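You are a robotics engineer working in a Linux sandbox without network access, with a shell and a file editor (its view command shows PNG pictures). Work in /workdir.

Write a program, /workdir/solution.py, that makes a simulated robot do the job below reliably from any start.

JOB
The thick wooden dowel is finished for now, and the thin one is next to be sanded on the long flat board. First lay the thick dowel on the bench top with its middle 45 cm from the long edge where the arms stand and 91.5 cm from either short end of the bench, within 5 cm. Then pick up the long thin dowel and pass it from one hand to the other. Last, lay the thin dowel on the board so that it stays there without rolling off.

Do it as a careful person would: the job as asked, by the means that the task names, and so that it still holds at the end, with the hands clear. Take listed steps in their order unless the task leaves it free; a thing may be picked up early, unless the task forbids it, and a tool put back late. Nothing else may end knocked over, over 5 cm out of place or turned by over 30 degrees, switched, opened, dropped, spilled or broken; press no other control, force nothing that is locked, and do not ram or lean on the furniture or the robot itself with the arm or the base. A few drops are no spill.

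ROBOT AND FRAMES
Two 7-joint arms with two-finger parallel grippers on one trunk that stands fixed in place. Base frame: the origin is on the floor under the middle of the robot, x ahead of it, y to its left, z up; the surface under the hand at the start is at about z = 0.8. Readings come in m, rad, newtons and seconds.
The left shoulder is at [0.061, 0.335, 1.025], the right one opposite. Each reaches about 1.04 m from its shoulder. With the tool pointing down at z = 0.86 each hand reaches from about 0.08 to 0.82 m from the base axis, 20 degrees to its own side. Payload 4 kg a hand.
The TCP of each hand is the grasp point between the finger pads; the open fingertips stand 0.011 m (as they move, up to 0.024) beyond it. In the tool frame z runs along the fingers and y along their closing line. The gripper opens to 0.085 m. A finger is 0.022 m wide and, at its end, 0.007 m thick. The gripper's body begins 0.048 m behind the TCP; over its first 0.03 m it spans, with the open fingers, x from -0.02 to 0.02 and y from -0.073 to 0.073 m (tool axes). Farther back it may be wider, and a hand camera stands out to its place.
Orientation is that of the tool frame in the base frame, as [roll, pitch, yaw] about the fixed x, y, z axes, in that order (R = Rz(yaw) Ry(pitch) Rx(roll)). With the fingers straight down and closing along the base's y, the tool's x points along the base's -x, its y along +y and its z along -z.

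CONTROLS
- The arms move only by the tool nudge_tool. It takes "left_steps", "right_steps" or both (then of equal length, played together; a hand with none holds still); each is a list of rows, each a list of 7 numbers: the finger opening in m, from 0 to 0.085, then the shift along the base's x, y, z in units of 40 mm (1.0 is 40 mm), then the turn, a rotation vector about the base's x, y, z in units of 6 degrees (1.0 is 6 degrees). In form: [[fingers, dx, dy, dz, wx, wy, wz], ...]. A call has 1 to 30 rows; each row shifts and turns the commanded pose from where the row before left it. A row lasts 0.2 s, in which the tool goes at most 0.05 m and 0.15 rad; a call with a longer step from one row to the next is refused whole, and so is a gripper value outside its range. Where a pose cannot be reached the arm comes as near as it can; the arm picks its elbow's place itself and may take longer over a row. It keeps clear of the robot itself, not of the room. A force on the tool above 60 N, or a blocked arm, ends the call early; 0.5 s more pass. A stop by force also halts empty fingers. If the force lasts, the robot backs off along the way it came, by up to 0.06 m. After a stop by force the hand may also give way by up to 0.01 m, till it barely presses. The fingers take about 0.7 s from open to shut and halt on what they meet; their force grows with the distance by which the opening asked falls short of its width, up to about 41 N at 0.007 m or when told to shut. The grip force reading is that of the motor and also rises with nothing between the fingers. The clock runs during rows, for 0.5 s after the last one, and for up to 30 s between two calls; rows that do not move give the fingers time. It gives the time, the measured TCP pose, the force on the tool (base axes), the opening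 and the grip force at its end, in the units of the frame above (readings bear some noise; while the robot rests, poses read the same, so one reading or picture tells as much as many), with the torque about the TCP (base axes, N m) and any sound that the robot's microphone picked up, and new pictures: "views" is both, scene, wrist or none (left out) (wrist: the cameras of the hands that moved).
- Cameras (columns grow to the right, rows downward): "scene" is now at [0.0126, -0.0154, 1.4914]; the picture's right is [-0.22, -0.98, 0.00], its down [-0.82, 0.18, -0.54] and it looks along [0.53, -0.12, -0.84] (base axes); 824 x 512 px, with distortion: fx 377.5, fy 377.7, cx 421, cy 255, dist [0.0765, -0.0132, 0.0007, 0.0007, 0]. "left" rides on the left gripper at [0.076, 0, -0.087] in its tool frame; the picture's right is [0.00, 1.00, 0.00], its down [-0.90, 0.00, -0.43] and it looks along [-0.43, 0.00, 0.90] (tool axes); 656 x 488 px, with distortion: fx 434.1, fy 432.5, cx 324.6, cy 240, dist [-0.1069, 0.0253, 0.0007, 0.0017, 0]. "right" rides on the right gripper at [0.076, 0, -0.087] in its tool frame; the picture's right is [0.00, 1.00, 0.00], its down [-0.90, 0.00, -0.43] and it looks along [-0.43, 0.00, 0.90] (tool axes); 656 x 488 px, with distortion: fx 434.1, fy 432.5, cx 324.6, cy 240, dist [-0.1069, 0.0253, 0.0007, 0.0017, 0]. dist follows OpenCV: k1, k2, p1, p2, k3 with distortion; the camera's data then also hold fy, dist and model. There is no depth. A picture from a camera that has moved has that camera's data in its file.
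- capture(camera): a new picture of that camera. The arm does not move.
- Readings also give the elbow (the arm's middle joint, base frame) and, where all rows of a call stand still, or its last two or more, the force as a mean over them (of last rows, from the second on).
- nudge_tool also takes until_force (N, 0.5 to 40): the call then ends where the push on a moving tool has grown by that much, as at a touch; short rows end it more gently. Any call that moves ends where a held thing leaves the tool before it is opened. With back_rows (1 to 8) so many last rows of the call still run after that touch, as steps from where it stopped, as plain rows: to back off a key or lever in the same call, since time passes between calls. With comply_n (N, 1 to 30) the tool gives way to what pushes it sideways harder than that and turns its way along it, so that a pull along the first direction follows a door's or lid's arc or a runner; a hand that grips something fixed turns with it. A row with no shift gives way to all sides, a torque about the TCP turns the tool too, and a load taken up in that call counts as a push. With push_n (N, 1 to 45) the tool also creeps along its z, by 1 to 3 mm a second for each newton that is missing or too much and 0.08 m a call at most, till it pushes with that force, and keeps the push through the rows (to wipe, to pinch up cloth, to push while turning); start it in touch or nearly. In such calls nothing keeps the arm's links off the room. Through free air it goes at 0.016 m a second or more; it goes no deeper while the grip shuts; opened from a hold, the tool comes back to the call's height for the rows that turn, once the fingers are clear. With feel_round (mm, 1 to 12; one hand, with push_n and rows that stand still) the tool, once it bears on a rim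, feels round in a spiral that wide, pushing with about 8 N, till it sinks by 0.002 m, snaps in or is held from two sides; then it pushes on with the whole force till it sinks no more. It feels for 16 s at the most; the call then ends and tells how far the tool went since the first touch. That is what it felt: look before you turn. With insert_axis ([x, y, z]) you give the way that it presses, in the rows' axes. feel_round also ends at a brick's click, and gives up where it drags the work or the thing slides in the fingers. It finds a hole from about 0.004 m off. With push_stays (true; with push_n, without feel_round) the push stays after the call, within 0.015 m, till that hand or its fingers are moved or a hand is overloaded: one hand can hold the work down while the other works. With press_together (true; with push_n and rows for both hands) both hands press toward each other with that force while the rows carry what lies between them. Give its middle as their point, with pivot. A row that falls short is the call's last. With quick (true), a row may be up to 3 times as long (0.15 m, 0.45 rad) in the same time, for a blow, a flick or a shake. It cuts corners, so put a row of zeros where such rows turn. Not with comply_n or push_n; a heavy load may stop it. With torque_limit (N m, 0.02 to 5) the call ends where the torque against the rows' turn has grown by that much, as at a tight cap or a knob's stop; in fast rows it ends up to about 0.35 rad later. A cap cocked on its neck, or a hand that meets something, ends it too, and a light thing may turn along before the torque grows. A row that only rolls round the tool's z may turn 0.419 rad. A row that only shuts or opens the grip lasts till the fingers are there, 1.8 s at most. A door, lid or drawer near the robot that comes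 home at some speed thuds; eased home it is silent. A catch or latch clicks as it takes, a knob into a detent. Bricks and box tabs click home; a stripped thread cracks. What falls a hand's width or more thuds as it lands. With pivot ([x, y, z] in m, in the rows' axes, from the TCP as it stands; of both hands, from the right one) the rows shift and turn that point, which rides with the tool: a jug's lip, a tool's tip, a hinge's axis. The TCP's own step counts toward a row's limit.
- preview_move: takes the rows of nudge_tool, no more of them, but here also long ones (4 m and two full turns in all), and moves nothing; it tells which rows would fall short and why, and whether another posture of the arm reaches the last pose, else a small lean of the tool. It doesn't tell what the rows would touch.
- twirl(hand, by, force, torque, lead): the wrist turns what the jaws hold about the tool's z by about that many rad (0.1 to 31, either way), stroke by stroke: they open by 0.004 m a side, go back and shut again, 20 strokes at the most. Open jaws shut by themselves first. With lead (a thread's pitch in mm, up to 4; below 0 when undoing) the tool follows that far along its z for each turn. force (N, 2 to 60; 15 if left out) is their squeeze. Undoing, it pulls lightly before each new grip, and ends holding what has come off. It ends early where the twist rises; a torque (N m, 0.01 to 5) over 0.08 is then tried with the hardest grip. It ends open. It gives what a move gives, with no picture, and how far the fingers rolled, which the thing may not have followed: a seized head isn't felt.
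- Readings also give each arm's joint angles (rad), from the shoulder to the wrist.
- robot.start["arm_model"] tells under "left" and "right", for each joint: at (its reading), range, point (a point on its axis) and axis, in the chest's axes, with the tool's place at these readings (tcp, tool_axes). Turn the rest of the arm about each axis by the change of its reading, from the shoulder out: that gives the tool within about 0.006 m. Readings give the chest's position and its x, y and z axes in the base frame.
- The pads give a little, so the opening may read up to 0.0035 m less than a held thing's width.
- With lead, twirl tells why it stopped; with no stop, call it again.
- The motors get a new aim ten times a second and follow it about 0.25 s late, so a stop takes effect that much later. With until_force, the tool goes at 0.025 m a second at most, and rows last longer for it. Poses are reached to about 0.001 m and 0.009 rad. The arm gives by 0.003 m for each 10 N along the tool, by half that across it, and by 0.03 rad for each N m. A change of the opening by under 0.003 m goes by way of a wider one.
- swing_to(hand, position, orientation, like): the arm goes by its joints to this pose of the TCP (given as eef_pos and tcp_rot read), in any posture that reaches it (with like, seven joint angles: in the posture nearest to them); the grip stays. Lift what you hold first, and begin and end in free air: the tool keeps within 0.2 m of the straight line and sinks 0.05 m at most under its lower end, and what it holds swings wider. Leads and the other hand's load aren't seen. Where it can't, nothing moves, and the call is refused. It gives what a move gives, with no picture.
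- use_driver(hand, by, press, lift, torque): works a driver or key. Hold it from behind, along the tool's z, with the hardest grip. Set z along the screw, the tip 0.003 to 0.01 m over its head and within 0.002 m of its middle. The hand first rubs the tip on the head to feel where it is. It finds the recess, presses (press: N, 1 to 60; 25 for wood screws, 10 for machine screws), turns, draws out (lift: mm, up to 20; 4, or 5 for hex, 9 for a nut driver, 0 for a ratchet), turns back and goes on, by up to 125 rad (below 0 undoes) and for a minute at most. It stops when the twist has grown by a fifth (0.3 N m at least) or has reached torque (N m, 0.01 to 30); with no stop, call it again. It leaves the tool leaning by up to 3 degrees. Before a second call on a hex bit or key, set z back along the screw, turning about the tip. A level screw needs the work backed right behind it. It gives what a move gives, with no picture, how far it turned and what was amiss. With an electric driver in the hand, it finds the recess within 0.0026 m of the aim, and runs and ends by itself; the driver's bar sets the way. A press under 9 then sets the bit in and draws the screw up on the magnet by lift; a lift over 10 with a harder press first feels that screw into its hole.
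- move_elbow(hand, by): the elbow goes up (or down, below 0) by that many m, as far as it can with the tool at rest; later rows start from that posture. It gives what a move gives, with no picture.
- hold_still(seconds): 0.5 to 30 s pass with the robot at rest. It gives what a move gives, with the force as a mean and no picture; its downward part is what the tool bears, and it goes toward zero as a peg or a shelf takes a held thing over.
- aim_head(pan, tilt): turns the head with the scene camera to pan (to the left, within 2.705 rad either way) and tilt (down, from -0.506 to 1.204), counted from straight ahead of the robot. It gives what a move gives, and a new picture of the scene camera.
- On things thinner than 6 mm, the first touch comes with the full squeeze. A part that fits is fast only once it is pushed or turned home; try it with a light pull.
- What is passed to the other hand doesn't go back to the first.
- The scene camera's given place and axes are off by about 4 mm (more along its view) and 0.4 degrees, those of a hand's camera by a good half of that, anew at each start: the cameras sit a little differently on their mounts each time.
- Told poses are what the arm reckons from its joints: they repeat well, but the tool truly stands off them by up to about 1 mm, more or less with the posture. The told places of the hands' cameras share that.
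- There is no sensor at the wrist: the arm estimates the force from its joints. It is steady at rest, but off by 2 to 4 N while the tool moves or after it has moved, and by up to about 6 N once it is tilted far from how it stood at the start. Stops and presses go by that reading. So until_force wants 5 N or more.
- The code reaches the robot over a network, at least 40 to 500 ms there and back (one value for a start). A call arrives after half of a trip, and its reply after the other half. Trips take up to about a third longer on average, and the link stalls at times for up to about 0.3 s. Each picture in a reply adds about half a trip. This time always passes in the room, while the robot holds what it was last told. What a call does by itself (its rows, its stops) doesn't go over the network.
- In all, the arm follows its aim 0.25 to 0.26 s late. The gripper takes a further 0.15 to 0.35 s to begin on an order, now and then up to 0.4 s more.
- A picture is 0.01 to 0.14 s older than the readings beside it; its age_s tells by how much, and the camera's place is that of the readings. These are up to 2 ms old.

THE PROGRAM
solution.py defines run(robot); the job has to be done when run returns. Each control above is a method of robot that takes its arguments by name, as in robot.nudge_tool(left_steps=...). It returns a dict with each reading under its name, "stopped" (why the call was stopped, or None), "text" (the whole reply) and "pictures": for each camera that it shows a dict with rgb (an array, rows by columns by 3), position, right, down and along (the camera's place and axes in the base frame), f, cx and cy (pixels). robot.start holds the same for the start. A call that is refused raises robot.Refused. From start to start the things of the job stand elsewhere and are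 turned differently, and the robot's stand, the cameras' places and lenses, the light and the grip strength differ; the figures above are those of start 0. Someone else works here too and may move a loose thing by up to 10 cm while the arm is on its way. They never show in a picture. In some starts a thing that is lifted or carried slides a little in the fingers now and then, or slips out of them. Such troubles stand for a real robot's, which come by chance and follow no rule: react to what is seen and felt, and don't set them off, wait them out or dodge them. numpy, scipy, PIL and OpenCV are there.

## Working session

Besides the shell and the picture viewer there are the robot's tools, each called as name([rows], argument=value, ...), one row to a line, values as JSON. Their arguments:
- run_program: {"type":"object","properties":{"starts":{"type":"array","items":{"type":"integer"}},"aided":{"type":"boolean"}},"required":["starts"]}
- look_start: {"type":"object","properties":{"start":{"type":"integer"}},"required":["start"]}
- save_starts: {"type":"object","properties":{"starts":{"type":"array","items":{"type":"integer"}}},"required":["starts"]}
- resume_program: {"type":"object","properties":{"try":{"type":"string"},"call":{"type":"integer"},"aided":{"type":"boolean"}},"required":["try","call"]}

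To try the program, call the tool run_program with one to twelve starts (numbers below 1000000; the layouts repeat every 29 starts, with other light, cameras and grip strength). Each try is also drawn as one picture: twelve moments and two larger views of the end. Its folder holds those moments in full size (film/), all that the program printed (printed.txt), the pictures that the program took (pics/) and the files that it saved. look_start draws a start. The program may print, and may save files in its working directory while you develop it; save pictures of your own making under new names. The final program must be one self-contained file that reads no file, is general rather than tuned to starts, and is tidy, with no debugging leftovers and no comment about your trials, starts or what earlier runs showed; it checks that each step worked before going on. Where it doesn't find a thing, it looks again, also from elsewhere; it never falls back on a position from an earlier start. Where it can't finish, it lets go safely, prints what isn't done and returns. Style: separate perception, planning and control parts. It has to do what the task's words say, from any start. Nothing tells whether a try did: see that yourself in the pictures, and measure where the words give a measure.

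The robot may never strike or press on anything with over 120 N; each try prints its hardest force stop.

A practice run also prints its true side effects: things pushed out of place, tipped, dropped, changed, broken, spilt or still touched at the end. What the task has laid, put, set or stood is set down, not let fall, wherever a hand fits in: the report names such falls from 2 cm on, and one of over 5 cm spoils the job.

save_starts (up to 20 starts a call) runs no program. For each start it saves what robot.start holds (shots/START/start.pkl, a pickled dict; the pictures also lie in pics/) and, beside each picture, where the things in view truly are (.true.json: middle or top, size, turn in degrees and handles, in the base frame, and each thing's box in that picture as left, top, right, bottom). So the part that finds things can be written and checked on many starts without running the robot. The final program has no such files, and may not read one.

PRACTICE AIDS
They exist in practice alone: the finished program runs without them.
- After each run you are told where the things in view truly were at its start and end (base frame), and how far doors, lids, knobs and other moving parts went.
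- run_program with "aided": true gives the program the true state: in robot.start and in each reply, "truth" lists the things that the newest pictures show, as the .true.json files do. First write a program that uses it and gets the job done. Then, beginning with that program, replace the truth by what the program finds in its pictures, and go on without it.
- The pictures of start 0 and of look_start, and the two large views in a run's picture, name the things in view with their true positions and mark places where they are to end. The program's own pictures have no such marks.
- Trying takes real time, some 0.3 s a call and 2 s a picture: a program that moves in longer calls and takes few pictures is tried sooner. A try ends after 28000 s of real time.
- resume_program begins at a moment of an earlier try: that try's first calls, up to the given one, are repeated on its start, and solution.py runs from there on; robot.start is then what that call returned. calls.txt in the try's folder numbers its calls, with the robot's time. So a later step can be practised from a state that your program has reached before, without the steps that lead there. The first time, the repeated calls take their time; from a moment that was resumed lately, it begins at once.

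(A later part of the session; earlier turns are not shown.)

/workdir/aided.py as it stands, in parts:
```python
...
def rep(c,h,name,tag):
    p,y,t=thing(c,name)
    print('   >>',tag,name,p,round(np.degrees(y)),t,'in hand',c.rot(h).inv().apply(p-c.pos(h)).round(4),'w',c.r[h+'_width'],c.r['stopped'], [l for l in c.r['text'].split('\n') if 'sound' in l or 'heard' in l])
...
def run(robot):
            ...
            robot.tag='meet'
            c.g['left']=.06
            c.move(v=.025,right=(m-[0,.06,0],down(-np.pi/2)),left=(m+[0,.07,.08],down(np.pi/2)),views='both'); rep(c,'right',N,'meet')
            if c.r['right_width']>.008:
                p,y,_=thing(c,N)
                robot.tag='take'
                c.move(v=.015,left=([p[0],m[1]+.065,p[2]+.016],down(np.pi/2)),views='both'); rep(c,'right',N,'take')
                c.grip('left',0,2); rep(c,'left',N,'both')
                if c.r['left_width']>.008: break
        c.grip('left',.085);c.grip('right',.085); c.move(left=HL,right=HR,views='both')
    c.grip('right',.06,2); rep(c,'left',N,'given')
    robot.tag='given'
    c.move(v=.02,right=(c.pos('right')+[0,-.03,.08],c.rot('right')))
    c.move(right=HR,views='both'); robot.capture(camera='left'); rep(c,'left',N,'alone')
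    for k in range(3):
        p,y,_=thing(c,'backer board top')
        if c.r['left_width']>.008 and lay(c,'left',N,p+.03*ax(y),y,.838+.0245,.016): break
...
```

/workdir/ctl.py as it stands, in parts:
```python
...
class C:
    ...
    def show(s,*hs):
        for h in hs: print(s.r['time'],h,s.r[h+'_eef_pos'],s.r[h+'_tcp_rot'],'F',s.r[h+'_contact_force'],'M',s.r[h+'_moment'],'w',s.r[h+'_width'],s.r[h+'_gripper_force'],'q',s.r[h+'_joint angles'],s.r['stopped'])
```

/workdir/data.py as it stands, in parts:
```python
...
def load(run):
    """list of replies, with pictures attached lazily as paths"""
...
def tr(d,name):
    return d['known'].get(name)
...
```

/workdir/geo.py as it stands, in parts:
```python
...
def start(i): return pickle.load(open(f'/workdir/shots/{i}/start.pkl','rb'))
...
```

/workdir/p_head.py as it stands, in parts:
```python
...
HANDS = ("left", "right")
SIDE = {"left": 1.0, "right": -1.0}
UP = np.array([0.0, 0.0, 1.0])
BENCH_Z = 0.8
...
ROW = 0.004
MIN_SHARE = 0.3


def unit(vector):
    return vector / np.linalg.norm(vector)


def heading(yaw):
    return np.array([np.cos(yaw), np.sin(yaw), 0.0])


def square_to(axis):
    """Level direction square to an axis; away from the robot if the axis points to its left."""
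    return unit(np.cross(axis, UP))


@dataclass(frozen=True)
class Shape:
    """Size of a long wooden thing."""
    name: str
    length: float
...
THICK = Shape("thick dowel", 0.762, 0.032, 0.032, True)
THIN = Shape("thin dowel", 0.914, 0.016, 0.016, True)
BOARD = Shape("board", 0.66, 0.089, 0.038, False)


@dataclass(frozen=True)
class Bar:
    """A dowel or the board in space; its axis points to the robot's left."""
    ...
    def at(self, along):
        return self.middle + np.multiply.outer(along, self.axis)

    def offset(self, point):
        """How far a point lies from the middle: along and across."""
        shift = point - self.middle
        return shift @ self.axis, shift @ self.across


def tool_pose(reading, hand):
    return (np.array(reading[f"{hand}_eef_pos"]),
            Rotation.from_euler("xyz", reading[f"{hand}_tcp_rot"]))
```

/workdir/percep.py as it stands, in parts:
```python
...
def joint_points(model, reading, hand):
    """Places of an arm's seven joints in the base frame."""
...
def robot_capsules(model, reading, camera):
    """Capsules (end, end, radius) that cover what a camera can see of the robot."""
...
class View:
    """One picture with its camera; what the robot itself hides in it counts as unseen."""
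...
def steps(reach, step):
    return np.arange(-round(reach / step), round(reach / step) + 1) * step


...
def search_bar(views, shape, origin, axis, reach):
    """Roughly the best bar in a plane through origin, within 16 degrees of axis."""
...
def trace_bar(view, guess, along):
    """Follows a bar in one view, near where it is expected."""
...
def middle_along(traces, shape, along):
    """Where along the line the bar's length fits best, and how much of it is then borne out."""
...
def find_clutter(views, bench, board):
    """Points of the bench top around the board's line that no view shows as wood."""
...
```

```bash
cd /workdir && cat > p_held.py <<'E'


def sight_correction(view, bar):
    """The small turn that makes a view show a bar where it is known to be; or None."""
    trace = trace_bar(view, bar, steps(bar.shape.length / 2, ROW))
    if not len(trace.points):
        return None
    seen, known = trace.sight_plane, unit(np.cross(bar.axis, bar.middle - view.origin))
    return Rotation.from_rotvec(np.cross(seen, known) * np.sign(seen @ known))


def find_held(views, expected, closing, correction):
    """A dowel in the fingers, from the head's view cut with the plane between the pads; or None."""
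    scene, shape = views[0], expected.shape
    along = steps(shape.length / 2 + 0.1, ROW)
    trace = trace_bar(scene, search_bar([scene], shape, expected.middle, expected.axis, 0.05), along)
    if not len(trace.points):
        return None
    sight = correction.apply(trace.sight_plane)
    axis = unit(np.cross(sight, closing))
    axis *= np.sign(axis @ expected.axis)
    middle = np.linalg.solve([sight, closing, axis],
                             [sight @ scene.origin, closing @ expected.middle, axis @ expected.middle])
    bar = Bar(shape, middle, axis)
    shift, share = middle_along([trace_bar(view, bar, along) for view in views], shape, along)
    return Bar(shape, bar.at(shift), axis) if share > MIN_SHARE else None
E
cat > p_plan.py <<'E'


# ------------------------------------------------------------------ planning

def fingertip_reach(opening):
    """How far the fingertips stand beyond the TCP."""
    return np.interp(opening, [0.016, 0.032, 0.06, 0.085], [0.0245, 0.0235, 0.019, 0.011])


def shoulder_distance(hand, point):
    return np.hypot(point[0] - SHOULDER[0], point[1] - SIDE[hand] * SHOULDER[1])


def reach_lean(hand, point):
    """How far the fingers must point away from the robot for the arm to get to a point."""
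    upright = np.sqrt(ARM_LENGTH ** 2 - (point[2] + HAND_LENGTH - SHOULDER[2]) ** 2)
    return np.clip((shoulder_distance(hand, point) - upright) / HAND_LENGTH, 0.0, 0.4)


@dataclass(frozen=True)
class Grasp:
    """How a hand sits on a dowel: from above, with its camera on its own side."""
    hand: str
    shape: Shape
    along: float  # TCP from the dowel's middle
    above: float  # TCP over its axis
    pitch: float = 0.0  # turn of the hand about the closing line

    @classmethod
    def planned(cls, hand, shape, along, clearance):
        """The deepest grasp that leaves the fingertips that far above the dowel's underside."""
        return cls(hand, shape, along, fingertip_reach(shape.width) - shape.height / 2 + clearance)

    def _turn(self, pitch):
        return Rotation.from_euler("zy", [0.0 if self.hand == "left" else np.pi, pitch])

    def pose(self, bar):
        """Tool pose that puts the dowel there."""
        point = bar.at(self.along)
        frame = (Rotation.from_matrix(np.c_[bar.axis, bar.across, np.cross(bar.axis, bar.across)])
                 * Rotation.from_euler("x", -reach_lean(self.hand, point)))
        return point + frame.apply([0, 0, -self.above]), frame * self._turn(self.pitch)

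    def bar(self, pose):
        """Where the dowel is at a tool pose."""
        frame = pose[1] * self._turn(self.pitch).inv()
        return Bar(self.shape, pose[0] + frame.apply([-self.along, 0, self.above]), frame.apply([1, 0, 0]))

    def fitted(self, bar, pose):
        """The grasp that has the dowel there at this tool pose."""
        x, _, z = (pose[1] * self._turn(0.0).inv()).inv().apply(bar.axis)
        pitch = np.arctan2(z, x)
        along, _, below = (pose[1] * self._turn(pitch).inv()).inv().apply(pose[0] - bar.middle)
        return Grasp(self.hand, self.shape, along, -below, pitch)


def thick_goal(bench):
    return Bar(THICK, bench.at(GOAL_DEPTH) + THICK.height / 2 * UP, bench.axis)


def thin_goal(board, clutter):
    """On the board's middle line, shifted along it as little as keeps it clear of other things."""
    lengthwise, sideways = board.offset(clutter)
    shifts = np.array(sorted(steps((THIN.length - BOARD.length) / 2, 0.005), key=abs))
    beyond = np.maximum(np.abs(lengthwise - shifts[:, None]) - THIN.length / 2, 0)
    clearance = np.hypot(beyond, sideways).min(1, initial=END_CLEARANCE)
    middle = board.at(shifts[np.argmax(clearance)]) + (BOARD.height + THIN.height) / 2 * UP
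    return Bar(THIN, middle, board.axis)


def handover_place(goal, thick):
    """Over the free strip between the board and the thick dowel, abreast of the goal."""
    gap = goal.offset(thick.middle)[1]
    return Bar(THIN, goal.middle + gap / 2 * goal.across, goal.axis).at_height(CARRY_Z[THIN])


def lies_at(bar, goal):
    """Whether the thick dowel is on the bench and well within the tolerance of its goal."""
    miss = bar.middle - goal.middle
    return np.linalg.norm(miss) < 0.03 and abs(miss[2]) < 0.005


def lies_on(bar, board):
    """Whether a dowel lies along the board, well away from its long edges."""
    lengthwise, sideways = board.offset(bar.at(np.array([-1, 0, 1]) * BOARD.length / 2))
    return abs(lengthwise[1]) < BOARD.length / 4 and np.all(np.abs(sideways) < BOARD.width / 2 - 0.015)
E
cat > p_ctl.py <<'E'


# ------------------------------------------------------------------- control

class Setback(Exception):
    """A step did not work as planned."""


class Arms:
    """Moves the hands and keeps the newest readings."""

    def __init__(self, robot):
        self.robot = robot
        self.reading = robot.start
        self.opening = dict.fromkeys(HANDS, WIDE_OPEN)

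    def pose(self, hand):
        return tool_pose(self.reading, hand)

    def width(self, hand):
        return self.reading[f"{hand}_width"]

    def holds(self, hand, shape):
        return self.opening[hand] == 0 and -0.002 < self.width(hand) - shape.width < 0.003

    def _travel(self, hand, pose, stride, eased, **options):
        """Goes along a straight line by at most stride a row; returns why it stopped, if it did."""
        place, turn = self.pose(hand)
        shift, twist = pose[0] - place, (pose[1] * turn.inv()).as_rotvec()
        rows = max(np.linalg.norm(shift) / stride, np.linalg.norm(twist) / min(3 * stride, 0.14))
        shares = np.ones(max(int(np.ceil(rows * (1.4 if eased else 1))), 2))
        if eased:
            shares = 0.4 + np.sin(np.pi * (np.arange(len(shares)) + 0.5) / len(shares))
        step = np.r_[shift / 0.04, twist / np.radians(6)] / shares.sum()
        rows = [[self.opening[hand], *(step * share).tolist()] for share in shares]
        for first in range(0, len(rows), 30):
            self.reading = self.robot.nudge_tool(**{f"{hand}_steps": rows[first:first + 30]}, **options)
            if self.reading["stopped"]:
                break
        return self.reading["stopped"]

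    def move(self, hand, pose, stride=FREE_STRIDE):
        """Goes to a pose through free air."""
        stopped = self._travel(hand, pose, stride, eased=True)
        place, turn = self.pose(hand)
        if np.linalg.norm(place - pose[0]) > 0.005 or (turn * pose[1].inv()).magnitude() > 0.04:
            raise Setback(f"the {hand} hand did not get to its aim ({stopped or 'out of reach'})")

    def approach(self, hand, pose):
        """Goes slowly to a pose close to other things, stopping at any touch."""
        stopped = self._travel(hand, pose, 0.005, eased=False, until_force=10)
        if np.linalg.norm(self.pose(hand)[0] - pose[0]) > 0.004:
            raise Setback(f"the {hand} hand met something on its way ({stopped})")

    def feel_down(self, hand, depth):
        """Sinks by up to depth; tells whether the hand or its load came to bear."""
        place, turn = self.pose(hand)
        return bool(self._travel(hand, (place - depth * UP, turn), 0.002, eased=False, until_force=7))

    def grip(self, hand, opening, rows=2):
        self.opening[hand] = opening
        self.reading = self.robot.nudge_tool(**{f"{hand}_steps": [[opening, 0, 0, 0, 0, 0, 0]] * rows})

    def release(self, hand):
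        """Opens a little first, so that a round thing comes to rest between the fingers, then rises."""
        width = self.width(hand)
        self.grip(hand, min(width + 0.006, WIDE_OPEN), rows=4)
        self.grip(hand, min(width + 0.025, WIDE_OPEN), rows=3)
        self.rise(hand)

    def rise(self, hand):
        place, turn = self.pose(hand)
        if place[2] < CLEAR_Z:
            self._travel(hand, (place - turn.apply([0, 0, CLEAR_Z - place[2]]), turn), 0.015, eased=True)

    def let_go(self, hand):
        """Sets down whatever the hand holds, right where it is."""
        if self.opening[hand] == 0 and self.width(hand) > 0.005:
            self.feel_down(hand, self.pose(hand)[0][2] - BENCH_Z - 0.01)
            self.release(hand)

    def park(self, hand, place=PARK):
        """Brings an empty hand up to its lookout, in a posture with the elbow high."""
        side = SIDE[hand]
        target = place * [1, side, 1]
        if np.linalg.norm(self.pose(hand)[0] - target) < 0.01 and self.opening[hand] == WIDE_OPEN:
            return
        self.rise(hand)
        self.opening[hand] = WIDE_OPEN
        now, turn = self.pose(hand)
        over = np.array([PARK[0], side * np.clip(side * now[1], 0.2, PARK[1]), PARK[2]])
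        self._travel(hand, (over, turn), FREE_STRIDE, eased=True)
        self.reading = self.robot.swing_to(hand=hand, position=target.tolist(),
                                           orientation=[np.pi, 0.0, side * np.pi / 2], like=PARK_JOINTS[hand])


class Eyes:
    """Takes pictures and turns them into views."""

    def __init__(self, robot, arms):
        self.robot, self.arms = robot, arms

    def _view(self, camera, reply):
        capsules = robot_capsules(self.robot.start["arm_model"], self.arms.reading, camera)
        return View(camera, reply["pictures"][camera], capsules)

    def view(self, camera):
        return self._view(camera, self.robot.capture(camera=camera))

    def look(self):
        """The head's view and those of both hands."""
        return [self.view(camera) for camera in ("scene", *HANDS)]

    def look_around(self, pan):
        """The hands' views and the head's to both sides and ahead."""
        views = [self._view("scene", self.robot.aim_head(pan=side, tilt=HEAD_TILT)) for side in (pan, -pan, 0.0)]
        return views + [self.view(hand) for hand in HANDS]
E
cat > p_job.py <<'E'


# ------------------------------------------------------------------- the job

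class Job:
    """Looks at how things stand, does the first step that is still open, and looks again."""

    def __init__(self, robot):
        self.robot = robot
        self.arms = Arms(robot)
        self.eyes = Eyes(robot, self.arms)
        self.bench = self.clutter = None
        self.seen = {}
        self.passed = False
        self.open_steps = [LAY_THICK, PASS_THIN, LAY_THIN]

    def update(self, views, *shapes):
        """Finds the board and the given dowels; tells whether all of them showed."""
        for shape in (BOARD, *shapes):
            board = None if shape is BOARD else self.seen[BOARD]
            bar = find_bar(views, shape, board, near=self.seen.get(shape))
            if bar is None:
                return False
            self.seen[shape] = bar
        return True

    def locate(self, shape):
        """Where a thing is now, seen from where the hands are."""
        dowels = [shape] if shape.round else []
        if not (self.update(self.eyes.look(), *dowels) or self.update(self.eyes.look_around(0.3), *dowels)):
            raise Setback(f"the {shape.name} is out of sight")
        return self.seen[shape]

    def survey(self):
        """Finds everything with the hands out of the way, from several lookouts if need be."""
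        for place, pan in LOOKOUTS:
            for hand in HANDS:
                self.arms.park(hand, place)
            if self.bench and self.update(self.eyes.look(), THICK, THIN):
                return
            views = self.eyes.look_around(pan)
            if self.update(views, THICK, THIN):
                self.bench = self.bench or find_bench(views, self.seen[BOARD].middle)
                if self.bench:
                    self.clutter = find_clutter(views, self.bench, self.seen[BOARD])
                    return
        raise Setback("the bench, the board and the dowels could not all be found")

    def pick(self, hand, shape, along):
        """Closes a hand on a dowel where it rests; returns the grasp."""
        arms, bar = self.arms, self.seen[shape]
        grasp = Grasp.planned(hand, shape, along, TIP_CLEARANCE[shape])
        opening = arms.opening[hand] = shape.width + 0.04
        for _ in range(4):
            arms.move(hand, grasp.pose(bar.raised(HOVER)))
            aimed, bar = bar, self.locate(shape)
            if bar.distance(aimed) < 0.015:
                break
        else:
            raise Setback(f"the {shape.name} does not stay in place")
        arms.approach(hand, grasp.pose(bar.raised(0.006)))
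        support = 0.0
        if arms.feel_down(hand, 0.025):
            support = arms.pose(hand)[0][2] - fingertip_reach(opening) - bar.at(along)[2] + shape.height / 2
        note("support", support)
        aimed, bar = bar, self.locate(shape)
        if bar.distance(aimed) > 0.02 or abs(support) > 0.008:
            raise Setback(f"the {shape.name} is not between the fingers")
        bar = bar.raised(support)
        arms.move(hand, grasp.pose(bar), SLOW_STRIDE)
        arms.grip(hand, 0.0)
        self.check_hold(grasp)
        return grasp

    def check_hold(self, grasp):
        if not self.arms.holds(grasp.hand, grasp.shape):
            raise Setback(f"the {grasp.hand} hand does not hold the {grasp.shape.name}")

    def held(self, grasp):
        return grasp.bar(self.arms.pose(grasp.hand))

    def carry(self, grasp, bar, stride=CARRY_STRIDE):
        self.arms.move(grasp.hand, grasp.pose(bar), stride)
        self.check_hold(grasp)

    def lift(self, grasp):
        self.carry(grasp, self.held(grasp).at_height(CARRY_Z[grasp.shape]), SLOW_STRIDE)

    def level(self, grasp, place, correction):
        """Measures how the dowel has slid or tipped in the fingers, and brings it back to place."""
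        pose = self.arms.pose(grasp.hand)
        bar = correction and find_held(self.eyes.look(), grasp.bar(pose), pose[1].apply([0, 1, 0]), correction)
        if bar is None:
            return grasp
        found = grasp.fitted(bar, pose)
        note("level", grasp, found)
        if abs(found.above - grasp.above) > 0.015:
            return grasp
        if abs(found.pitch) > 0.25 or abs(found.along) > 0.12:
            raise Setback(f"the {grasp.shape.name} has shifted too far in the fingers")
        self.carry(found, place, SLOW_STRIDE)
        return found

    def set_down(self, grasp):
        """Lowers the dowel from just over its place till it bears, and lets go."""
        bears = self.arms.feel_down(grasp.hand, LOW + 0.012)
        self.check_hold(grasp)
        if not bears:
            raise Setback(f"nothing bears the {grasp.shape.name}")
        self.arms.release(grasp.hand)

    def lay_thick(self):
        goal = thick_goal(self.bench)
        grasp = self.pick("left", THICK, 0.0)
        self.lift(grasp)
        self.carry(grasp, goal.at_height(CARRY_Z[THICK]))
        self.arms.approach(grasp.hand, grasp.pose(goal.raised(LOW)))
        self.set_down(grasp)
        self.seen[THICK] = goal

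    def pass_thin(self):
        """Picks the thin dowel up with the giver; returns the receiver's grasp."""
        arms = self.arms
        giver = self.pick(GIVER, THIN, SIDE[GIVER] * HAND_GAP / 2)
        correction = sight_correction(self.eyes.view("scene"), self.held(giver))
        self.lift(giver)
        place = handover_place(thin_goal(self.seen[BOARD], self.clutter), self.seen[THICK])
        bar = self.held(giver)
        self.carry(giver, Bar(THIN, bar.at(bar.offset(place.middle)[0]), bar.axis))
        self.carry(giver, place)
        receiver = Grasp.planned(RECEIVER, THIN, SIDE[RECEIVER] * HAND_GAP / 2, 0.0)
        arms.opening[RECEIVER] = THIN.width + 0.04
        arms.move(RECEIVER, replace(receiver, along=receiver.along + SIDE[RECEIVER] * 0.04).pose(place.raised(0.06)))
        giver = self.level(giver, place, correction)
        receiver = replace(receiver, along=giver.along + SIDE[RECEIVER] * HAND_GAP)
        arms.approach(RECEIVER, receiver.pose(self.held(giver)))
        self.check_hold(giver)
        arms.grip(RECEIVER, 0.0)
        self.check_hold(receiver)
        arms.grip(GIVER, THIN.width + 0.04, rows=5)
        self.check_hold(receiver)
        self.passed = True
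        now, turn = arms.pose(GIVER)
        arms.move(GIVER, (now + 0.06 * UP + SIDE[GIVER] * 0.04 * place.axis, turn), CARRY_STRIDE)
        arms.park(GIVER)
        self.check_hold(receiver)
        return self.level(receiver, place, correction)

    def lay_thin(self, grasp):
        """Brings the held thin dowel onto the board, following the board if that is moved."""
        goal = thin_goal(self.seen[BOARD], self.clutter)
        for _ in range(4):
            self.carry(grasp, goal.at_height(CARRY_Z[THIN]))
            aimed, goal = goal, thin_goal(self.locate(BOARD), self.clutter)
            if goal.distance(aimed) > 0.015:
                continue
            self.arms.approach(grasp.hand, grasp.pose(goal.raised(LOW)))
            aimed, goal = goal, thin_goal(self.locate(BOARD), self.clutter)
            if goal.distance(aimed) < 0.015:
                self.set_down(grasp)
                self.seen[THIN] = aimed
                return
            self.lift(grasp)
        raise Setback("the board does not stay in place")

    def thin_rests(self):
        """Whether the thin dowel lies on the board and stays there."""
        before = self.seen[THIN]
        if not lies_on(before, self.seen[BOARD]):
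            return False
        self.robot.hold_still(seconds=3)
        after = self.locate(THIN)
        return lies_on(after, self.seen[BOARD]) and abs(before.offset(after.middle)[1]) < 0.003

    def review(self):
        self.survey()
        done = {LAY_THICK: lies_at(self.seen[THICK], thick_goal(self.bench)),
                PASS_THIN: self.passed,
                LAY_THIN: self.passed and self.thin_rests()}
        self.open_steps = [step for step in done if not done[step]]

    def advance(self):
        if LAY_THICK in self.open_steps:
            self.lay_thick()
        elif PASS_THIN in self.open_steps:
            self.lay_thin(self.pass_thin())
        else:
            grasp = self.pick(RECEIVER, THIN, 0.0)
            self.lift(grasp)
            self.lay_thin(grasp)

    def let_go(self):
        """Sets down what is held. Of two hands on the thin dowel, the receiver lets go first."""
        if all(self.arms.opening[hand] == 0 for hand in HANDS):
            self.arms.release(RECEIVER if self.arms.holds(GIVER, THIN) else GIVER)
        for hand in HANDS:
            self.arms.let_go(hand)


def run(robot):
    job = Job(robot)
    for rounds_left in reversed(range(MAX_ROUNDS)):
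        try:
            job.review()
            if not job.open_steps or not rounds_left:
                break
            job.advance()
        except (Setback, robot.Refused) as trouble:
            print(f"Setback: {trouble}")
            job.let_go()
    print("Not done: " + "; ".join(job.open_steps) if job.open_steps else "The job is done.")
E
python - <<'E'
s=open('/workdir/p_head.py').read()
s=s.replace('''MIN_SHARE = 0.3
''','''MIN_SHARE = 0.3
SHOULDER = np.array([0.061, 0.335, 1.025])
ARM_LENGTH, HAND_LENGTH = 0.72, 0.3
GOAL_DEPTH = 0.45
END_CLEARANCE = 0.06
WIDE_OPEN = 0.085
FREE_STRIDE, CARRY_STRIDE, SLOW_STRIDE = 0.045, 0.022, 0.012
CLEAR_Z = 0.95
PARK = np.array([0.44, 0.42, 1.2])
PARK_JOINTS = {"left": [0.2, 0.2, -0.1, 1.2, 0.0, 1.75, -1.3], "right": [-0.2, 0.2, 0.1, 1.2, 0.0, 1.75, -1.85]}
LOOKOUTS = [(PARK, 0.4), (np.array([0.55, 0.3, 1.2]), 0.65), (np.array([0.36, 0.5, 1.2]), 0.25)]
HEAD_TILT = 0.98
HOVER, LOW = 0.09, 0.016
GIVER, RECEIVER = "right", "left"
HAND_GAP = 0.122
MAX_ROUNDS = 14
LAY_THICK = "lay the thick dowel at its place on the bench"
PASS_THIN = "pass the thin dowel from one hand to the other"
LAY_THIN = "lay the thin dowel on the board"
''')
s=s.replace('''BOARD = Shape("board", 0.66, 0.089, 0.038, False)
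''','''BOARD = Shape("board", 0.66, 0.089, 0.038, False)
CARRY_Z = {THICK: BENCH_Z + 0.092, THIN: BENCH_Z + 0.092}
TIP_CLEARANCE = {THICK: 0.004, THIN: 0.0012}
''')
s=s.replace('''    def offset(self, point):''','''    def raised(self, height):
        return replace(self, middle=self.middle + height * UP)

    def at_height(self, z):
        """The bar level at that height."""
        return Bar(self.shape, np.r_[self.middle[:2], z], heading(self.yaw))

    def distance(self, other):
        """How far its middle half lies from that of another bar."""
        along = np.array([-1, 1]) * self.shape.length / 4
        return np.linalg.norm(self.at(along) - other.at(along), axis=1).max()

    def offset(self, point):''')
open('/workdir/p_head.py','w').write(s)
E
cat > devwrap.py <<'E'


import json as _json, sys as _sys, inspect as _inspect, builtins as _b
_out=open('trace.txt','w'); _R=[None]
def note(*a):
    def f(x):
        if isinstance(x,Grasp): return f'G({x.hand} al{x.along*1000:.1f} ab{x.above*1000:.1f} p{np.degrees(x.pitch):.2f})'
        if isinstance(x,float): return f'{x:.4f}'
        return str(x)
    _b.print(f'[{_R[0].n}]',*map(f,a),file=_out,flush=True)
def print(*a):
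    note(*a); _b.print(*[str(x)[:110] for x in a])
class _Log:
    def __init__(s,robot):
        s._r=robot; s.start=robot.start; s.Refused=robot.Refused; s.n=0; _R[0]=s
        s.f=open('log.jsonl','w'); s.put('start',{},robot.start)
    def put(s,name,kw,r):
        d={k:v for k,v in r.items() if k not in('pictures',)}
        fr=_sys._getframe(2); st=[]
        while fr: st.append(fr.f_code.co_name); fr=fr.f_back
        st=st[:st.index('run')] if 'run' in st else st
        d['cams']=list(r.get('pictures',{}) or {}); d['n']=s.n; d['call']=name; d['tag']='/'.join(x for x in st[::-1] if x[0] not in '_<'); d['kw']={k:v for k,v in kw.items() if 'steps' not in k}
        s.f.write(_json.dumps(d,default=lambda o:o.tolist())+'\n'); s.f.flush()
    def __getattr__(s,name):
        def call(**kw):
            r=getattr(s._r,name)(**kw); s.n+=1; s.put(name,kw,r); return r
        return call
_find_bar=find_bar
def find_bar(views,shape,board,near=None):
    b=_find_bar(views,shape,board,near)
    note('found',shape.name,None if b is None else _json.dumps([*b.middle.round(4),round(np.degrees(b.yaw),2),round(np.degrees(np.arcsin(b.axis[2])),1)]))
    return b
_find_bench=find_bench
def find_bench(*a):
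    b=_find_bench(*a); note('bench',b and (b.at(.45).round(4),b.axis.round(3))); return b
_run=run
def run(robot):
    _run(_Log(robot))
E
cat > build.sh <<'E'
cd /workdir
cat p_head.py p_view.py p_find.py p_bench.py p_held.py p_plan.py p_ctl.py p_job.py > percep.py
cat percep.py devwrap.py $1 > solution.py
E
sh build.sh; python - <<'E'
import sys; sys.path.insert(0,'/workdir')
import percep as P, numpy as np, pickle
d=pickle.load(open('/workdir/shots/0/start.pkl','rb'))
j=P.joint_points(d['arm_model'],d,'left'); print(j.round(3), d['left_eef_pos'])
print(np.linalg.norm(np.diff(j,axis=0),axis=1))
for h in P.HANDS:
    g=P.Grasp(h,P.THIN,.05,.017,.1); b=P.Bar(P.THIN,np.array([.7,0,.9]),P.heading(1.5))
    p=g.pose(b); print(p[0],p[1].as_euler('xyz'),g.bar(p),P.Grasp(h,P.THIN,0,0).fitted(b,p))
# joint guesses for the park pose
from scipy.optimize import least_squares
from scipy.spatial.transform import Rotation as R
def fk(h,q):
    arm=d['arm_model'][h]; turn,shift=R.identity(),np.zeros(3)
    for now,then,point,axis in zip(q,arm['at'],np.array(arm['point']),np.array(arm['axis'])):
        pt=turn.apply(point)+shift; turn=turn*R.from_rotvec(P.unit(axis)*(now-then)); shift=pt-turn.apply(point)
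    return turn.apply(arm['tcp'])+shift+d['chest position'], turn*R.from_matrix(np.array(arm['tool_axes']).T)
for h,q0 in (('left',[0.335,0.124,0.209,1.393,-0.03,1.63,-1.698]),('right',[-0.127,0.138,-0.347,1.388,0.047,1.625,-1.784])):
    s=P.SIDE[h]; print(fk(h,q0)[0],fk(h,q0)[1].as_euler('xyz'))
    f=lambda q:np.r_[fk(h,q)[0]-[.44,s*.42,1.2],(fk(h,q)[1]*R.from_euler('xyz',[np.pi,0,s*np.pi/2]).inv()).as_rotvec(),.01*q[2]]
    print(h,least_squares(f,q0).x.round(2))
E
```

```text
[[0.06  0.33  0.896]
 [0.061 0.335 1.024]
 [0.118 0.334 1.227]
 [0.171 0.32  1.43 ]
 [0.344 0.208 1.399]
 [0.434 0.154 1.383]
 [0.434 0.154 1.216]] [0.4332, 0.154, 1.0741]
[0.12851183 0.21050038 0.21043812 0.20860371 0.1058636  0.16740027]
[0.70327973 0.04989298 0.91699805] [ 3.1263527  -0.09998846  1.5015214 ] Bar(shape=Shape(name='thin dowel', length=0.914, width=0.016, height=0.016, round=True), middle=array([ 7.0000000e-01, -6.9388939e-18,  9.0000000e-01]), axis=array([7.07372017e-02, 9.97494987e-01, 8.67361738e-19])) Grasp(hand='left', shape=Shape(name='thin dowel', length=0.914, width=0.016, height=0.016, round=True), along=np.float64(0.05000000000000001), above=np.float64(0.01699999999999998), pitch=np.float64(0.09999999999999998))
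[0.70069145 0.05007653 0.91675897] [-2.9721671   0.0985775  -1.62475833] Bar(shape=Shape(name='thin dowel', length=0.914, width=0.016, height=0.016, round=True), middle=array([ 7.0000000e-01, -6.9388939e-18,  9.0000000e-01]), axis=array([ 7.07372017e-02,  9.97494987e-01, -1.38777878e-17])) Grasp(hand='right', shape=Shape(name='thin dowel', length=0.914, width=0.016, height=0.016, round=True), along=np.float64(0.05000000000000001), above=np.float64(0.01700000000000004), pitch=np.float64(0.10000000000000003))
[0.42156096 0.26952136 1.14988656] [-3.13825501  0.00389905  1.56876602]
left [-0.24  0.2   0.    1.13  0.    1.8  -1.34]
[ 0.41940109 -0.26932888  1.14897618] [ 3.14032542e+00 -4.96765650e-04 -1.56960215e+00]
right [-0.24  0.2   0.    1.13 -0.    1.8  -1.33]
```

```bash
cd /workdir && python - <<'E'
import re
s=open('p_head.py').read()
s=re.sub(r'PARK_JOINTS = .*\n','PARK_JOINTS = [-0.24, 0.2, 0.0, 1.13, 0.0, 1.8, -1.34]\n',s)
open('p_head.py','w').write(s)
s=open('p_ctl.py').read()
s=s.replace('like=PARK_JOINTS[hand]','like=PARK_JOINTS')
open('p_ctl.py','w').write(s)
E
sh build.sh; python -m pyflakes solution.py 2>&1 | head; wc -l percep.py
```

```text
python3.13: No module named pyflakes
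901 percep.py
```

run_program(starts=[7,15], aided=true)

```text
start 7: the program ran to its end; ended at 139 s after 84 calls; force stops 0; side effects: none; picture: runs/006_start7/film.png
truly, at the start (base frame, m): thick four-spot dowel middle [0.216, 0.128, 0.854], turned 92.0 degrees; bench top top [0.44, 0.095, 0.8], turned 90.0 degrees; thin dowel middle [0.456, -0.116, 0.808], turned -95.0 degrees; backer board top top [0.231, 0.018, 0.838], turned 93.0 degrees; pencil middle [0.365, 0.55, 0.804], turned 114.0 degrees; coarse sanding block middle [0.47, 0.64, 0.816], turned 102.0 degrees; backer board middle [0.231, 0.018, 0.819], turned 93.0 degrees; spare bar clamp middle [0.613, -0.588, 0.811], turned -80.0 degrees; fine sanding block middle [0.6, 0.68, 0.816], turned 82.0 degrees; cordless drill middle [0.299, -0.508, 0.936], turned -62.0 degrees; spare bar clamp release lever middle [0.546, -0.524, 0.81], turned to -0.0 degrees (shut 0.0, open 22.0); spare bar clamp trigger middle [0.519, -0.559, 0.811], turned to -0.0 degrees (shut 0.0, open 24.0); battery pack middle [0.298, -0.506, 0.823], turned -62.0 degrees; spare bar clamp sliding jaw middle [0.566, -0.571, 0.811], slid to 0.035 (shut 0.0, open 0.155)
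truly, at the end (base frame, m): thick four-spot dowel middle [0.599, 0.108, 0.816], turned 90.0 degrees; bench top top [0.44, 0.095, 0.8], turned 90.0 degrees; thin dowel middle [0.231, 0.047, 0.846], turned -87.0 degrees; backer board top top [0.231, 0.018, 0.838], turned 93.0 degrees; drill speed switch middle [0.307, -0.522, 1.028], slid to 0.0 (shut 0.0, open 0.014); drill direction switch middle [0.302, -0.5, 0.962], slid to 0.006 (shut -0.006, open 0.006); drill chuck middle [0.356, -0.615, 0.996], turned to 0.0 degrees (shut 0.0, open 360.0); cordless drill middle [0.299, -0.508, 0.936], turned -62.0 degrees; battery pack middle [0.298, -0.506, 0.823], turned -62.0 degrees; spare bar clamp release lever middle [0.546, -0.524, 0.81], turned to -0.0 degrees (shut 0.0, open 22.0); spare bar clamp trigger middle [0.519, -0.559, 0.811], turned to -0.0 degrees (shut 0.0, open 24.0); pencil middle [0.365, 0.55, 0.804], turned 114.0 degrees; spare bar clamp middle [0.613, -0.588, 0.811], turned -80.0 degrees; spare bar clamp sliding jaw middle [0.566, -0.571, 0.811], slid to 0.035 (shut 0.0, open 0.155); coarse sanding block middle [0.47, 0.64, 0.816], turned 102.0 degrees
truly, parts that move: spare bar clamp release lever turns from 0 (shut) to 22 (open) degrees: -0 at the start, -0 to -0 on the way, -0 at the end; spare bar clamp trigger turns from 0 (shut) to 24 (open) degrees: -0 at the start, -0 to -0 on the way, -0 at the end; spare bar clamp sliding jaw slides from 0 (shut) to 155 (open) mm: 35 at the start, 35 to 35 on the way, 35 at the end; drill speed switch slides from 0 (shut) to 14 (open) mm: 0 at the start, 0 to 0 on the way, 0 at the end; drill chuck turns from 0 (shut) to 360 (open) degrees: 0 at the start, 0 to 0 on the way, 0 at the end; drill direction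 switch slides from -6 (shut) to 6 (open) mm: 6 at the start, 6 to 6 on the way, 6 at the end
The job is done.

start 15: the program ran to its end; ended at 145 s after 85 calls; force stops 0; side effects: none; picture: runs/006_start15/film.png
truly, at the start (base frame, m): thick four-spot dowel middle [0.216, 0.128, 0.854], turned 92.0 degrees; bench top top [0.44, 0.095, 0.8], turned 90.0 degrees; thin dowel middle [0.408, -0.024, 0.808], turned 88.0 degrees; backer board top top [0.231, 0.018, 0.838], turned 93.0 degrees; pencil middle [0.365, 0.55, 0.804], turned 114.0 degrees; coarse sanding block middle [0.47, 0.64, 0.816], turned 102.0 degrees; backer board middle [0.231, 0.018, 0.819], turned 93.0 degrees; fine sanding block middle [0.6, 0.68, 0.816], turned 82.0 degrees
truly, at the end (base frame, m): thick four-spot dowel middle [0.601, 0.093, 0.816], turned 91.0 degrees; bench top top [0.44, 0.095, 0.8], turned 90.0 degrees; thin dowel middle [0.235, 0.053, 0.846], turned 93.0 degrees; backer board top top [0.231, 0.018, 0.838], turned 93.0 degrees; drill speed switch middle [0.307, -0.522, 1.028], slid to 0.0 (shut 0.0, open 0.014); drill direction switch middle [0.301, -0.5, 0.962], slid to 0.006 (shut -0.006, open 0.006); drill chuck middle [0.356, -0.615, 0.996], turned to 0.0 degrees (shut 0.0, open 360.0); cordless drill middle [0.299, -0.508, 0.936], turned -62.0 degrees; battery pack middle [0.298, -0.506, 0.823], turned -62.0 degrees; spare bar clamp release lever middle [0.545, -0.525, 0.81], turned to -0.0 degrees (shut 0.0, open 22.0); spare bar clamp trigger middle [0.518, -0.559, 0.811], turned to -0.0 degrees (shut 0.0, open 24.0); pencil middle [0.365, 0.55, 0.804], turned 114.0 degrees; spare bar clamp middle [0.613, -0.588, 0.811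], turned -80.0 degrees; spare bar clamp sliding jaw middle [0.566, -0.572, 0.811], slid to 0.035 (shut 0.0, open 0.155); coarse sanding block middle [0.47, 0.64, 0.816], turned 102.0 degrees
truly, parts that move: spare bar clamp release lever turns from 0 (shut) to 22 (open) degrees: -0 at the start, -0 to -0 on the way, -0 at the end; spare bar clamp trigger turns from 0 (shut) to 24 (open) degrees: -0 at the start, -0 to -0 on the way, -0 at the end; spare bar clamp sliding jaw slides from 0 (shut) to 155 (open) mm: 35 at the start, 35 to 35 on the way, 35 at the end; drill speed switch slides from 0 (shut) to 14 (open) mm: 0 at the start, 0 to 0 on the way, 0 at the end; drill chuck turns from 0 (shut) to 360 (open) degrees: 0 at the start, 0 to 0 on the way, 0 at the end; drill direction switch slides from -6 (shut) to 6 (open) mm: 6 at the start, 6 to 6 on the way, 6 at the end
The job is done.
```

```bash
cd /workdir && cat > rep.py <<'E'
"""summary of a dev run: python rep.py [-v] run..."""
import sys,json,re,numpy as np
from data import *
from scipy.spatial.transform import Rotation as R
verbose='-v' in sys.argv
NM={'thick dowel':K,'thin dowel':N,'board':B}
def c(t): return np.array(t['centre']) if 'centre' in t else np.array(t['top'])-[0,0,.019]
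for run in [a for a in sys.argv[1:] if a[0]!='-']:
    L=load(run); T=open(run+'/trace.txt').read().splitlines(); aided='truth' in L[0]
    worst={}; out=[]
    for l in T:
        m=re.match(r'\[(\d+)\] found (thick dowel|thin dowel|board) (.*)',l)
        if m:
            d=L[int(m[1])]
            if m[3]=='None': out.append(l+' '+d['tag']); continue
            v=json.loads(m[3]); t=tr(d,NM[m[2]]) if aided else None
            if t:
                y=np.radians(t['yaw']%180); e=np.array(v[:3])-c(t)
                e=np.array([e@[np.cos(y),np.sin(y),0],e@[np.sin(y),-np.cos(y),0],e[2]])*1000; e=np.r_[e,(v[3]-t['yaw']+90)%180-90]
                w=worst.setdefault(m[2],np.zeros(4)); w[:]=np.where(abs(e)>abs(w),e,w)
                if verbose or abs(e[0])>15 or abs(e[1])>6 or abs(e[2])>4 or abs(e[3])>1.5: out.append(f'{l} err {e.round(1)} {d["tag"]}')
            elif verbose: out.append(l+' '+d['tag'])
        elif 'level' in l: out.append(re.sub(r'G\([^)]*\) ','',l,count=1))
        elif 'bench' in l and not verbose and 'Setback' not in l and 'Not' not in l: pass
        else: out.append(l)
    S=[d for d in L if 'left_elbow' in d]
    print('==',run,'grip',max(max(d['left_gripper_force'],d['right_gripper_force']) for d in S),'t',S[-1]['time'],'min elbow z',min(d['left_elbow'][2] for d in S),min(d['right_elbow'][2] for d in S),'q7',min(d['left_joint angles'][6] for d in S[2:]),min(d['right_joint angles'][6] for d in S[2:]))
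    if aided: print('   worst',{k:v.round(1).tolist() for k,v in worst.items()})
    print('   '+('\n   ' if verbose else ' | ').join(out))
    prev={}
    for d in L:
        st=d.get('stopped')
        if st and 'as much as was asked' not in st: print('   stop',d['n'],d['tag'],st[:150])
        snd=[l for l in d.get('text','').split('\n') if re.search('sound|heard|thud',l)]
        if snd: print('   sound',d['n'],d['tag'],snd)
        if aided and 'left_width' in d:
            for t in d.get('truth',[]):
                if t['name'] in (K,N,B):
                    held=any(d[h+'_gripper_force']>10 and d[h+'_width']>.005 for h in('left','right'))
                    p=prev.get(t['name'])
                    if p is not None and np.linalg.norm(c(t)-p[0])>.008 and not (held or p[1]) : print('   moved',d['n'],d['tag'],t['name'],p[0],c(t),t['yaw'],t.get('tilt'))
                    prev[t['name']]=(c(t),held)
E
python rep.py -v runs/006_start7; python rep.py runs/006_start15; python - <<'E'
from data import *
L=load('runs/006_start7')
for d in L:
    if 'left_eef_pos' in d and d['call']!='aim_head': print(d['n'],d['time'],d['call'][:5],d['tag'].split('/',1)[-1],np.round(d['left_eef_pos'],3),np.round(d['right_eef_pos'],3),'truth' in d)
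E
```

```text
== runs/006_start7 grip 28.2 t 138.6 min elbow z 1.291 1.3668 q7 -2.81 -2.389
   worst {'board': [6.2, 1.8, 0.0, 0.5], 'thick dowel': [-6.3, 1.0, 0.0, 0.7], 'thin dowel': [5.9, 1.4, 0.0, -0.1]}
   [9] found board [0.2309, 0.0202, 0.819, 93.42, 0.0] err [2.2 0.  0.  0.4] review/survey/look_around/view
   [9] found thick dowel [0.2165, 0.1316, 0.854, 92.73, 0.0] err [3.6 0.6 0.  0.7] review/survey/look_around/view
   [9] found thin dowel [0.4577, -0.1102, 0.808, 85.04, 0.0] err [5.9 1.2 0.  0. ] review/survey/look_around/view
   [9] bench (array([0.5979, 0.102 , 0.8   ]), array([-0.01,  1.  ,  0.  ]))
   [13] found board [0.2323, 0.0182, 0.819, 93.15, 0.0] err [0.1 1.3 0.  0.2] advance/lay_thick/pick/locate/look/view
   [13] found thick dowel [0.2171, 0.1237, 0.854, 92.54, 0.0] err [-4.3  0.9  0.   0.5] advance/lay_thick/pick/locate/look/view
   [15] support 0.0023
   [18] found board [0.2327, 0.0183, 0.819, 93.07, 0.0] err [0.2 1.7 0.  0.1] advance/lay_thick/pick/locate/look/view
   [18] found thick dowel [0.2172, 0.1217, 0.854, 92.66, 0.0] err [-6.3  1.   0.   0.7] advance/lay_thick/pick/locate/look/view
   [32] found board [0.2303, 0.0181, 0.819, 93.45, 0.0] err [ 0.1 -0.7  0.   0.5] review/survey/look/view
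   [32] found thick dowel [0.5994, 0.11, 0.816, 90.29, 0.0] err [2.  0.4 0.  0.3] review/survey/look/view
   [32] found thin dowel [0.4576, -0.1122, 0.808, 85.06, 0.0] err [3.9 1.3 0.  0.1] review/survey/look/view
   [36] found board [0.2292, 0.0241, 0.819, 93.45, 0.0] err [ 6.2 -1.5  0.   0.5] advance/pass_thin/pick/locate/look/view
   [36] found thin dowel [0.4567, -0.1121, 0.808, 85.0, 0.0] err [3.9 0.4 0.  0. ] advance/pass_thin/pick/locate/look/view
   [38] support 0.0002
   [41] found board [0.2292, 0.0241, 0.819, 93.44, 0.0] err [ 6.2 -1.5  0.   0.4] advance/pass_thin/pick/locate/look/view
   [41] found thin dowel [0.4559, -0.114, 0.808, 84.88, 0.0] err [ 2.  -0.3  0.  -0.1] advance/pass_thin/pick/locate/look/view
   [51] level G(right al-67.0 ab16.5 p-0.09)
   [61] level G(left al61.0 ab16.0 p0.06)
   [66] found board [0.2328, 0.0183, 0.819, 93.12, 0.0] err [0.2 1.8 0.  0.1] advance/lay_thin/locate/look/view
   [70] found board [0.2328, 0.0183, 0.819, 93.1, 0.0] err [0.2 1.8 0.  0.1] advance/lay_thin/locate/look/view
   [80] found board [0.2304, 0.0181, 0.819, 93.46, 0.0] err [ 0.1 -0.6  0.   0.5] review/survey/look/view
   [80] found thick dowel [0.5997, 0.108, 0.816, 90.36, 0.0] err [0.  0.7 0.  0.4] review/survey/look/view
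   [80] found thin dowel [0.2321, 0.0523, 0.846, 93.09, 0.0] err [5.2 1.4 0.  0.1] review/survey/look/view
   [84] found board [0.2306, 0.0161, 0.819, 93.46, 0.0] err [-1.9 -0.5  0.   0.5] review/thin_rests/locate/look/view
   [84] found thin dowel [0.2322, 0.0503, 0.846, 93.08, 0.0] err [3.2 1.4 0.  0.1] review/thin_rests/locate/look/view
   [84] The job is done.
== runs/006_start15 grip 21.2 t 143.9 min elbow z 1.2899 1.3738 q7 -2.78 -2.452
   worst {'board': [4.1, 5.0, 0.0, 0.6], 'thick dowel': [7.7, 1.9, 0.0, 1.5], 'thin dowel': [4.4, 2.0, 0.0, 0.7]}
   [15] support 0.0003 | [18] found thick dowel [0.2174, 0.1358, 0.854, 93.53, 0.0] err [7.7 1.7 0.  1.5] advance/lay_thick/pick/locate/look/view | [39] support -0.0000 | [52] level G(right al-69.0 ab18.8 p0.06) | [62] level G(left al61.0 ab16.3 p-0.14) | [85] The job is done.
0 0.0 start  [0.528 0.345 1.013] [ 0.515 -0.172  0.998] True
1 2.0 nudge survey/park [0.44  0.345 1.2  ] [ 0.515 -0.172  0.998] True
2 7.2 swing survey/park [0.44 0.42 1.2 ] [ 0.515 -0.172  0.998] True
3 9.1 nudge survey/park [0.44 0.42 1.2 ] [ 0.44  -0.2    1.201] True
4 21.1 swing survey/park [0.44 0.42 1.2 ] [ 0.44 -0.42  1.2 ] True
10 32.2 nudge lay_thick/pick/move [0.217 0.131 0.955] [ 0.44 -0.42  1.2 ] True
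14 37.3 nudge lay_thick/pick/approach [0.217 0.123 0.872] [ 0.44 -0.42  1.2 ] True
15 40.6 nudge lay_thick/pick/feel_down [0.218 0.123 0.856] [ 0.44 -0.42  1.2 ] True
19 42.7 nudge lay_thick/pick/move [0.216 0.122 0.865] [ 0.44 -0.42  1.2 ] True
20 44.5 nudge lay_thick/pick/grip [0.216 0.122 0.864] [ 0.44 -0.42  1.2 ] True
21 46.0 nudge lay_thick/lift/carry/move [0.217 0.121 0.904] [ 0.44 -0.42  1.2 ] True
22 51.7 nudge lay_thick/carry/move [0.598 0.103 0.904] [ 0.44 -0.42  1.2 ] True
23 54.9 nudge lay_thick/approach [0.598 0.102 0.844] [ 0.44 -0.42  1.2 ] True
24 58.1 nudge lay_thick/set_down/feel_down [0.598 0.101 0.826] [ 0.44 -0.42  1.2 ] True
25 59.9 nudge lay_thick/set_down/release/grip [0.598 0.102 0.826] [ 0.44 -0.42  1.2 ] True
26 61.4 nudge lay_thick/set_down/release/grip [0.598 0.102 0.826] [ 0.44 -0.42  1.2 ] True
27 64.4 nudge lay_thick/set_down/release/rise [0.598 0.102 0.951] [ 0.44 -0.42  1.2 ] True
28 66.9 nudge survey/park [0.44  0.2   1.199] [ 0.44 -0.42  1.2 ] True
29 69.7 swing survey/park [0.44 0.42 1.2 ] [ 0.44 -0.42  1.2 ] True
33 74.3 nudge pass_thin/pick/move [0.44 0.42 1.2 ] [ 0.452 -0.173  0.915] True
37 79.2 nudge pass_thin/pick/approach [0.44 0.42 1.2 ] [ 0.452 -0.173  0.832] True
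38 81.7 nudge pass_thin/pick/feel_down [0.44 0.42 1.2 ] [ 0.453 -0.173  0.82 ] True
42 83.8 nudge pass_thin/pick/move [0.44 0.42 1.2 ] [ 0.45  -0.176  0.826] True
43 85.5 nudge pass_thin/pick/grip [0.44 0.42 1.2 ] [ 0.45  -0.176  0.826] True
45 88.2 nudge pass_thin/lift/carry/move [0.44 0.42 1.2 ] [ 0.451 -0.175  0.91 ] True
46 91.0 nudge pass_thin/carry/move [0.44 0.42 1.2 ] [ 0.465 -0.005  0.909] True
47 92.4 nudge pass_thin/carry/move [0.44 0.42 1.2 ] [ 0.418 -0.001  0.911] True
48 95.2 nudge pass_thin/move [0.408 0.16  0.969] [ 0.418 -0.001  0.91 ] True
52 96.6 nudge pass_thin/level/carry/move [0.409 0.161 0.969] [ 0.419 -0.006  0.908] True
53 100.3 nudge pass_thin/approach [0.41  0.116 0.908] [ 0.419 -0.006  0.908] True
54 102.5 nudge pass_thin/grip [0.41  0.116 0.907] [ 0.419 -0.006  0.908] True
55 104.7 nudge pass_thin/grip [0.41  0.116 0.907] [ 0.419 -0.006  0.908] True
56 106.2 nudge pass_thin/move [0.41  0.116 0.907] [ 0.421 -0.046  0.969] True
57 108.7 nudge pass_thin/park [0.41  0.116 0.907] [ 0.439 -0.2    1.2  ] True
58 111.0 swing pass_thin/park [0.41  0.116 0.907] [ 0.44 -0.42  1.2 ] True
62 112.5 nudge pass_thin/level/carry/move [0.411 0.121 0.908] [ 0.44 -0.42  1.2 ] True
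63 115.5 nudge lay_thin/carry/move [0.224 0.11  0.908] [ 0.44 -0.42  1.2 ] True
67 117.9 nudge lay_thin/approach [0.228 0.11  0.878] [ 0.44 -0.42  1.2 ] True
71 121.2 nudge lay_thin/set_down/feel_down [0.228 0.11  0.864] [ 0.44 -0.42  1.2 ] True
72 123.0 nudge lay_thin/set_down/release/grip [0.228 0.11  0.864] [ 0.44 -0.42  1.2 ] True
73 124.7 nudge lay_thin/set_down/release/grip [0.228 0.11  0.864] [ 0.44 -0.42  1.2 ] True
74 126.9 nudge lay_thin/set_down/release/rise [0.228 0.108 0.95 ] [ 0.44 -0.42  1.2 ] True
75 127.8 nudge survey/park/rise [0.228 0.109 0.95 ] [ 0.44 -0.42  1.2 ] True
76 130.8 nudge survey/park [0.44 0.2  1.2 ] [ 0.44 -0.42  1.2 ] True
77 133.3 swing survey/park [0.44 0.42 1.2 ] [ 0.44 -0.42  1.2 ] True
81 138.6 hold_ thin_rests [0.44 0.42 1.2 ] [ 0.44 -0.42  1.2 ] True
```

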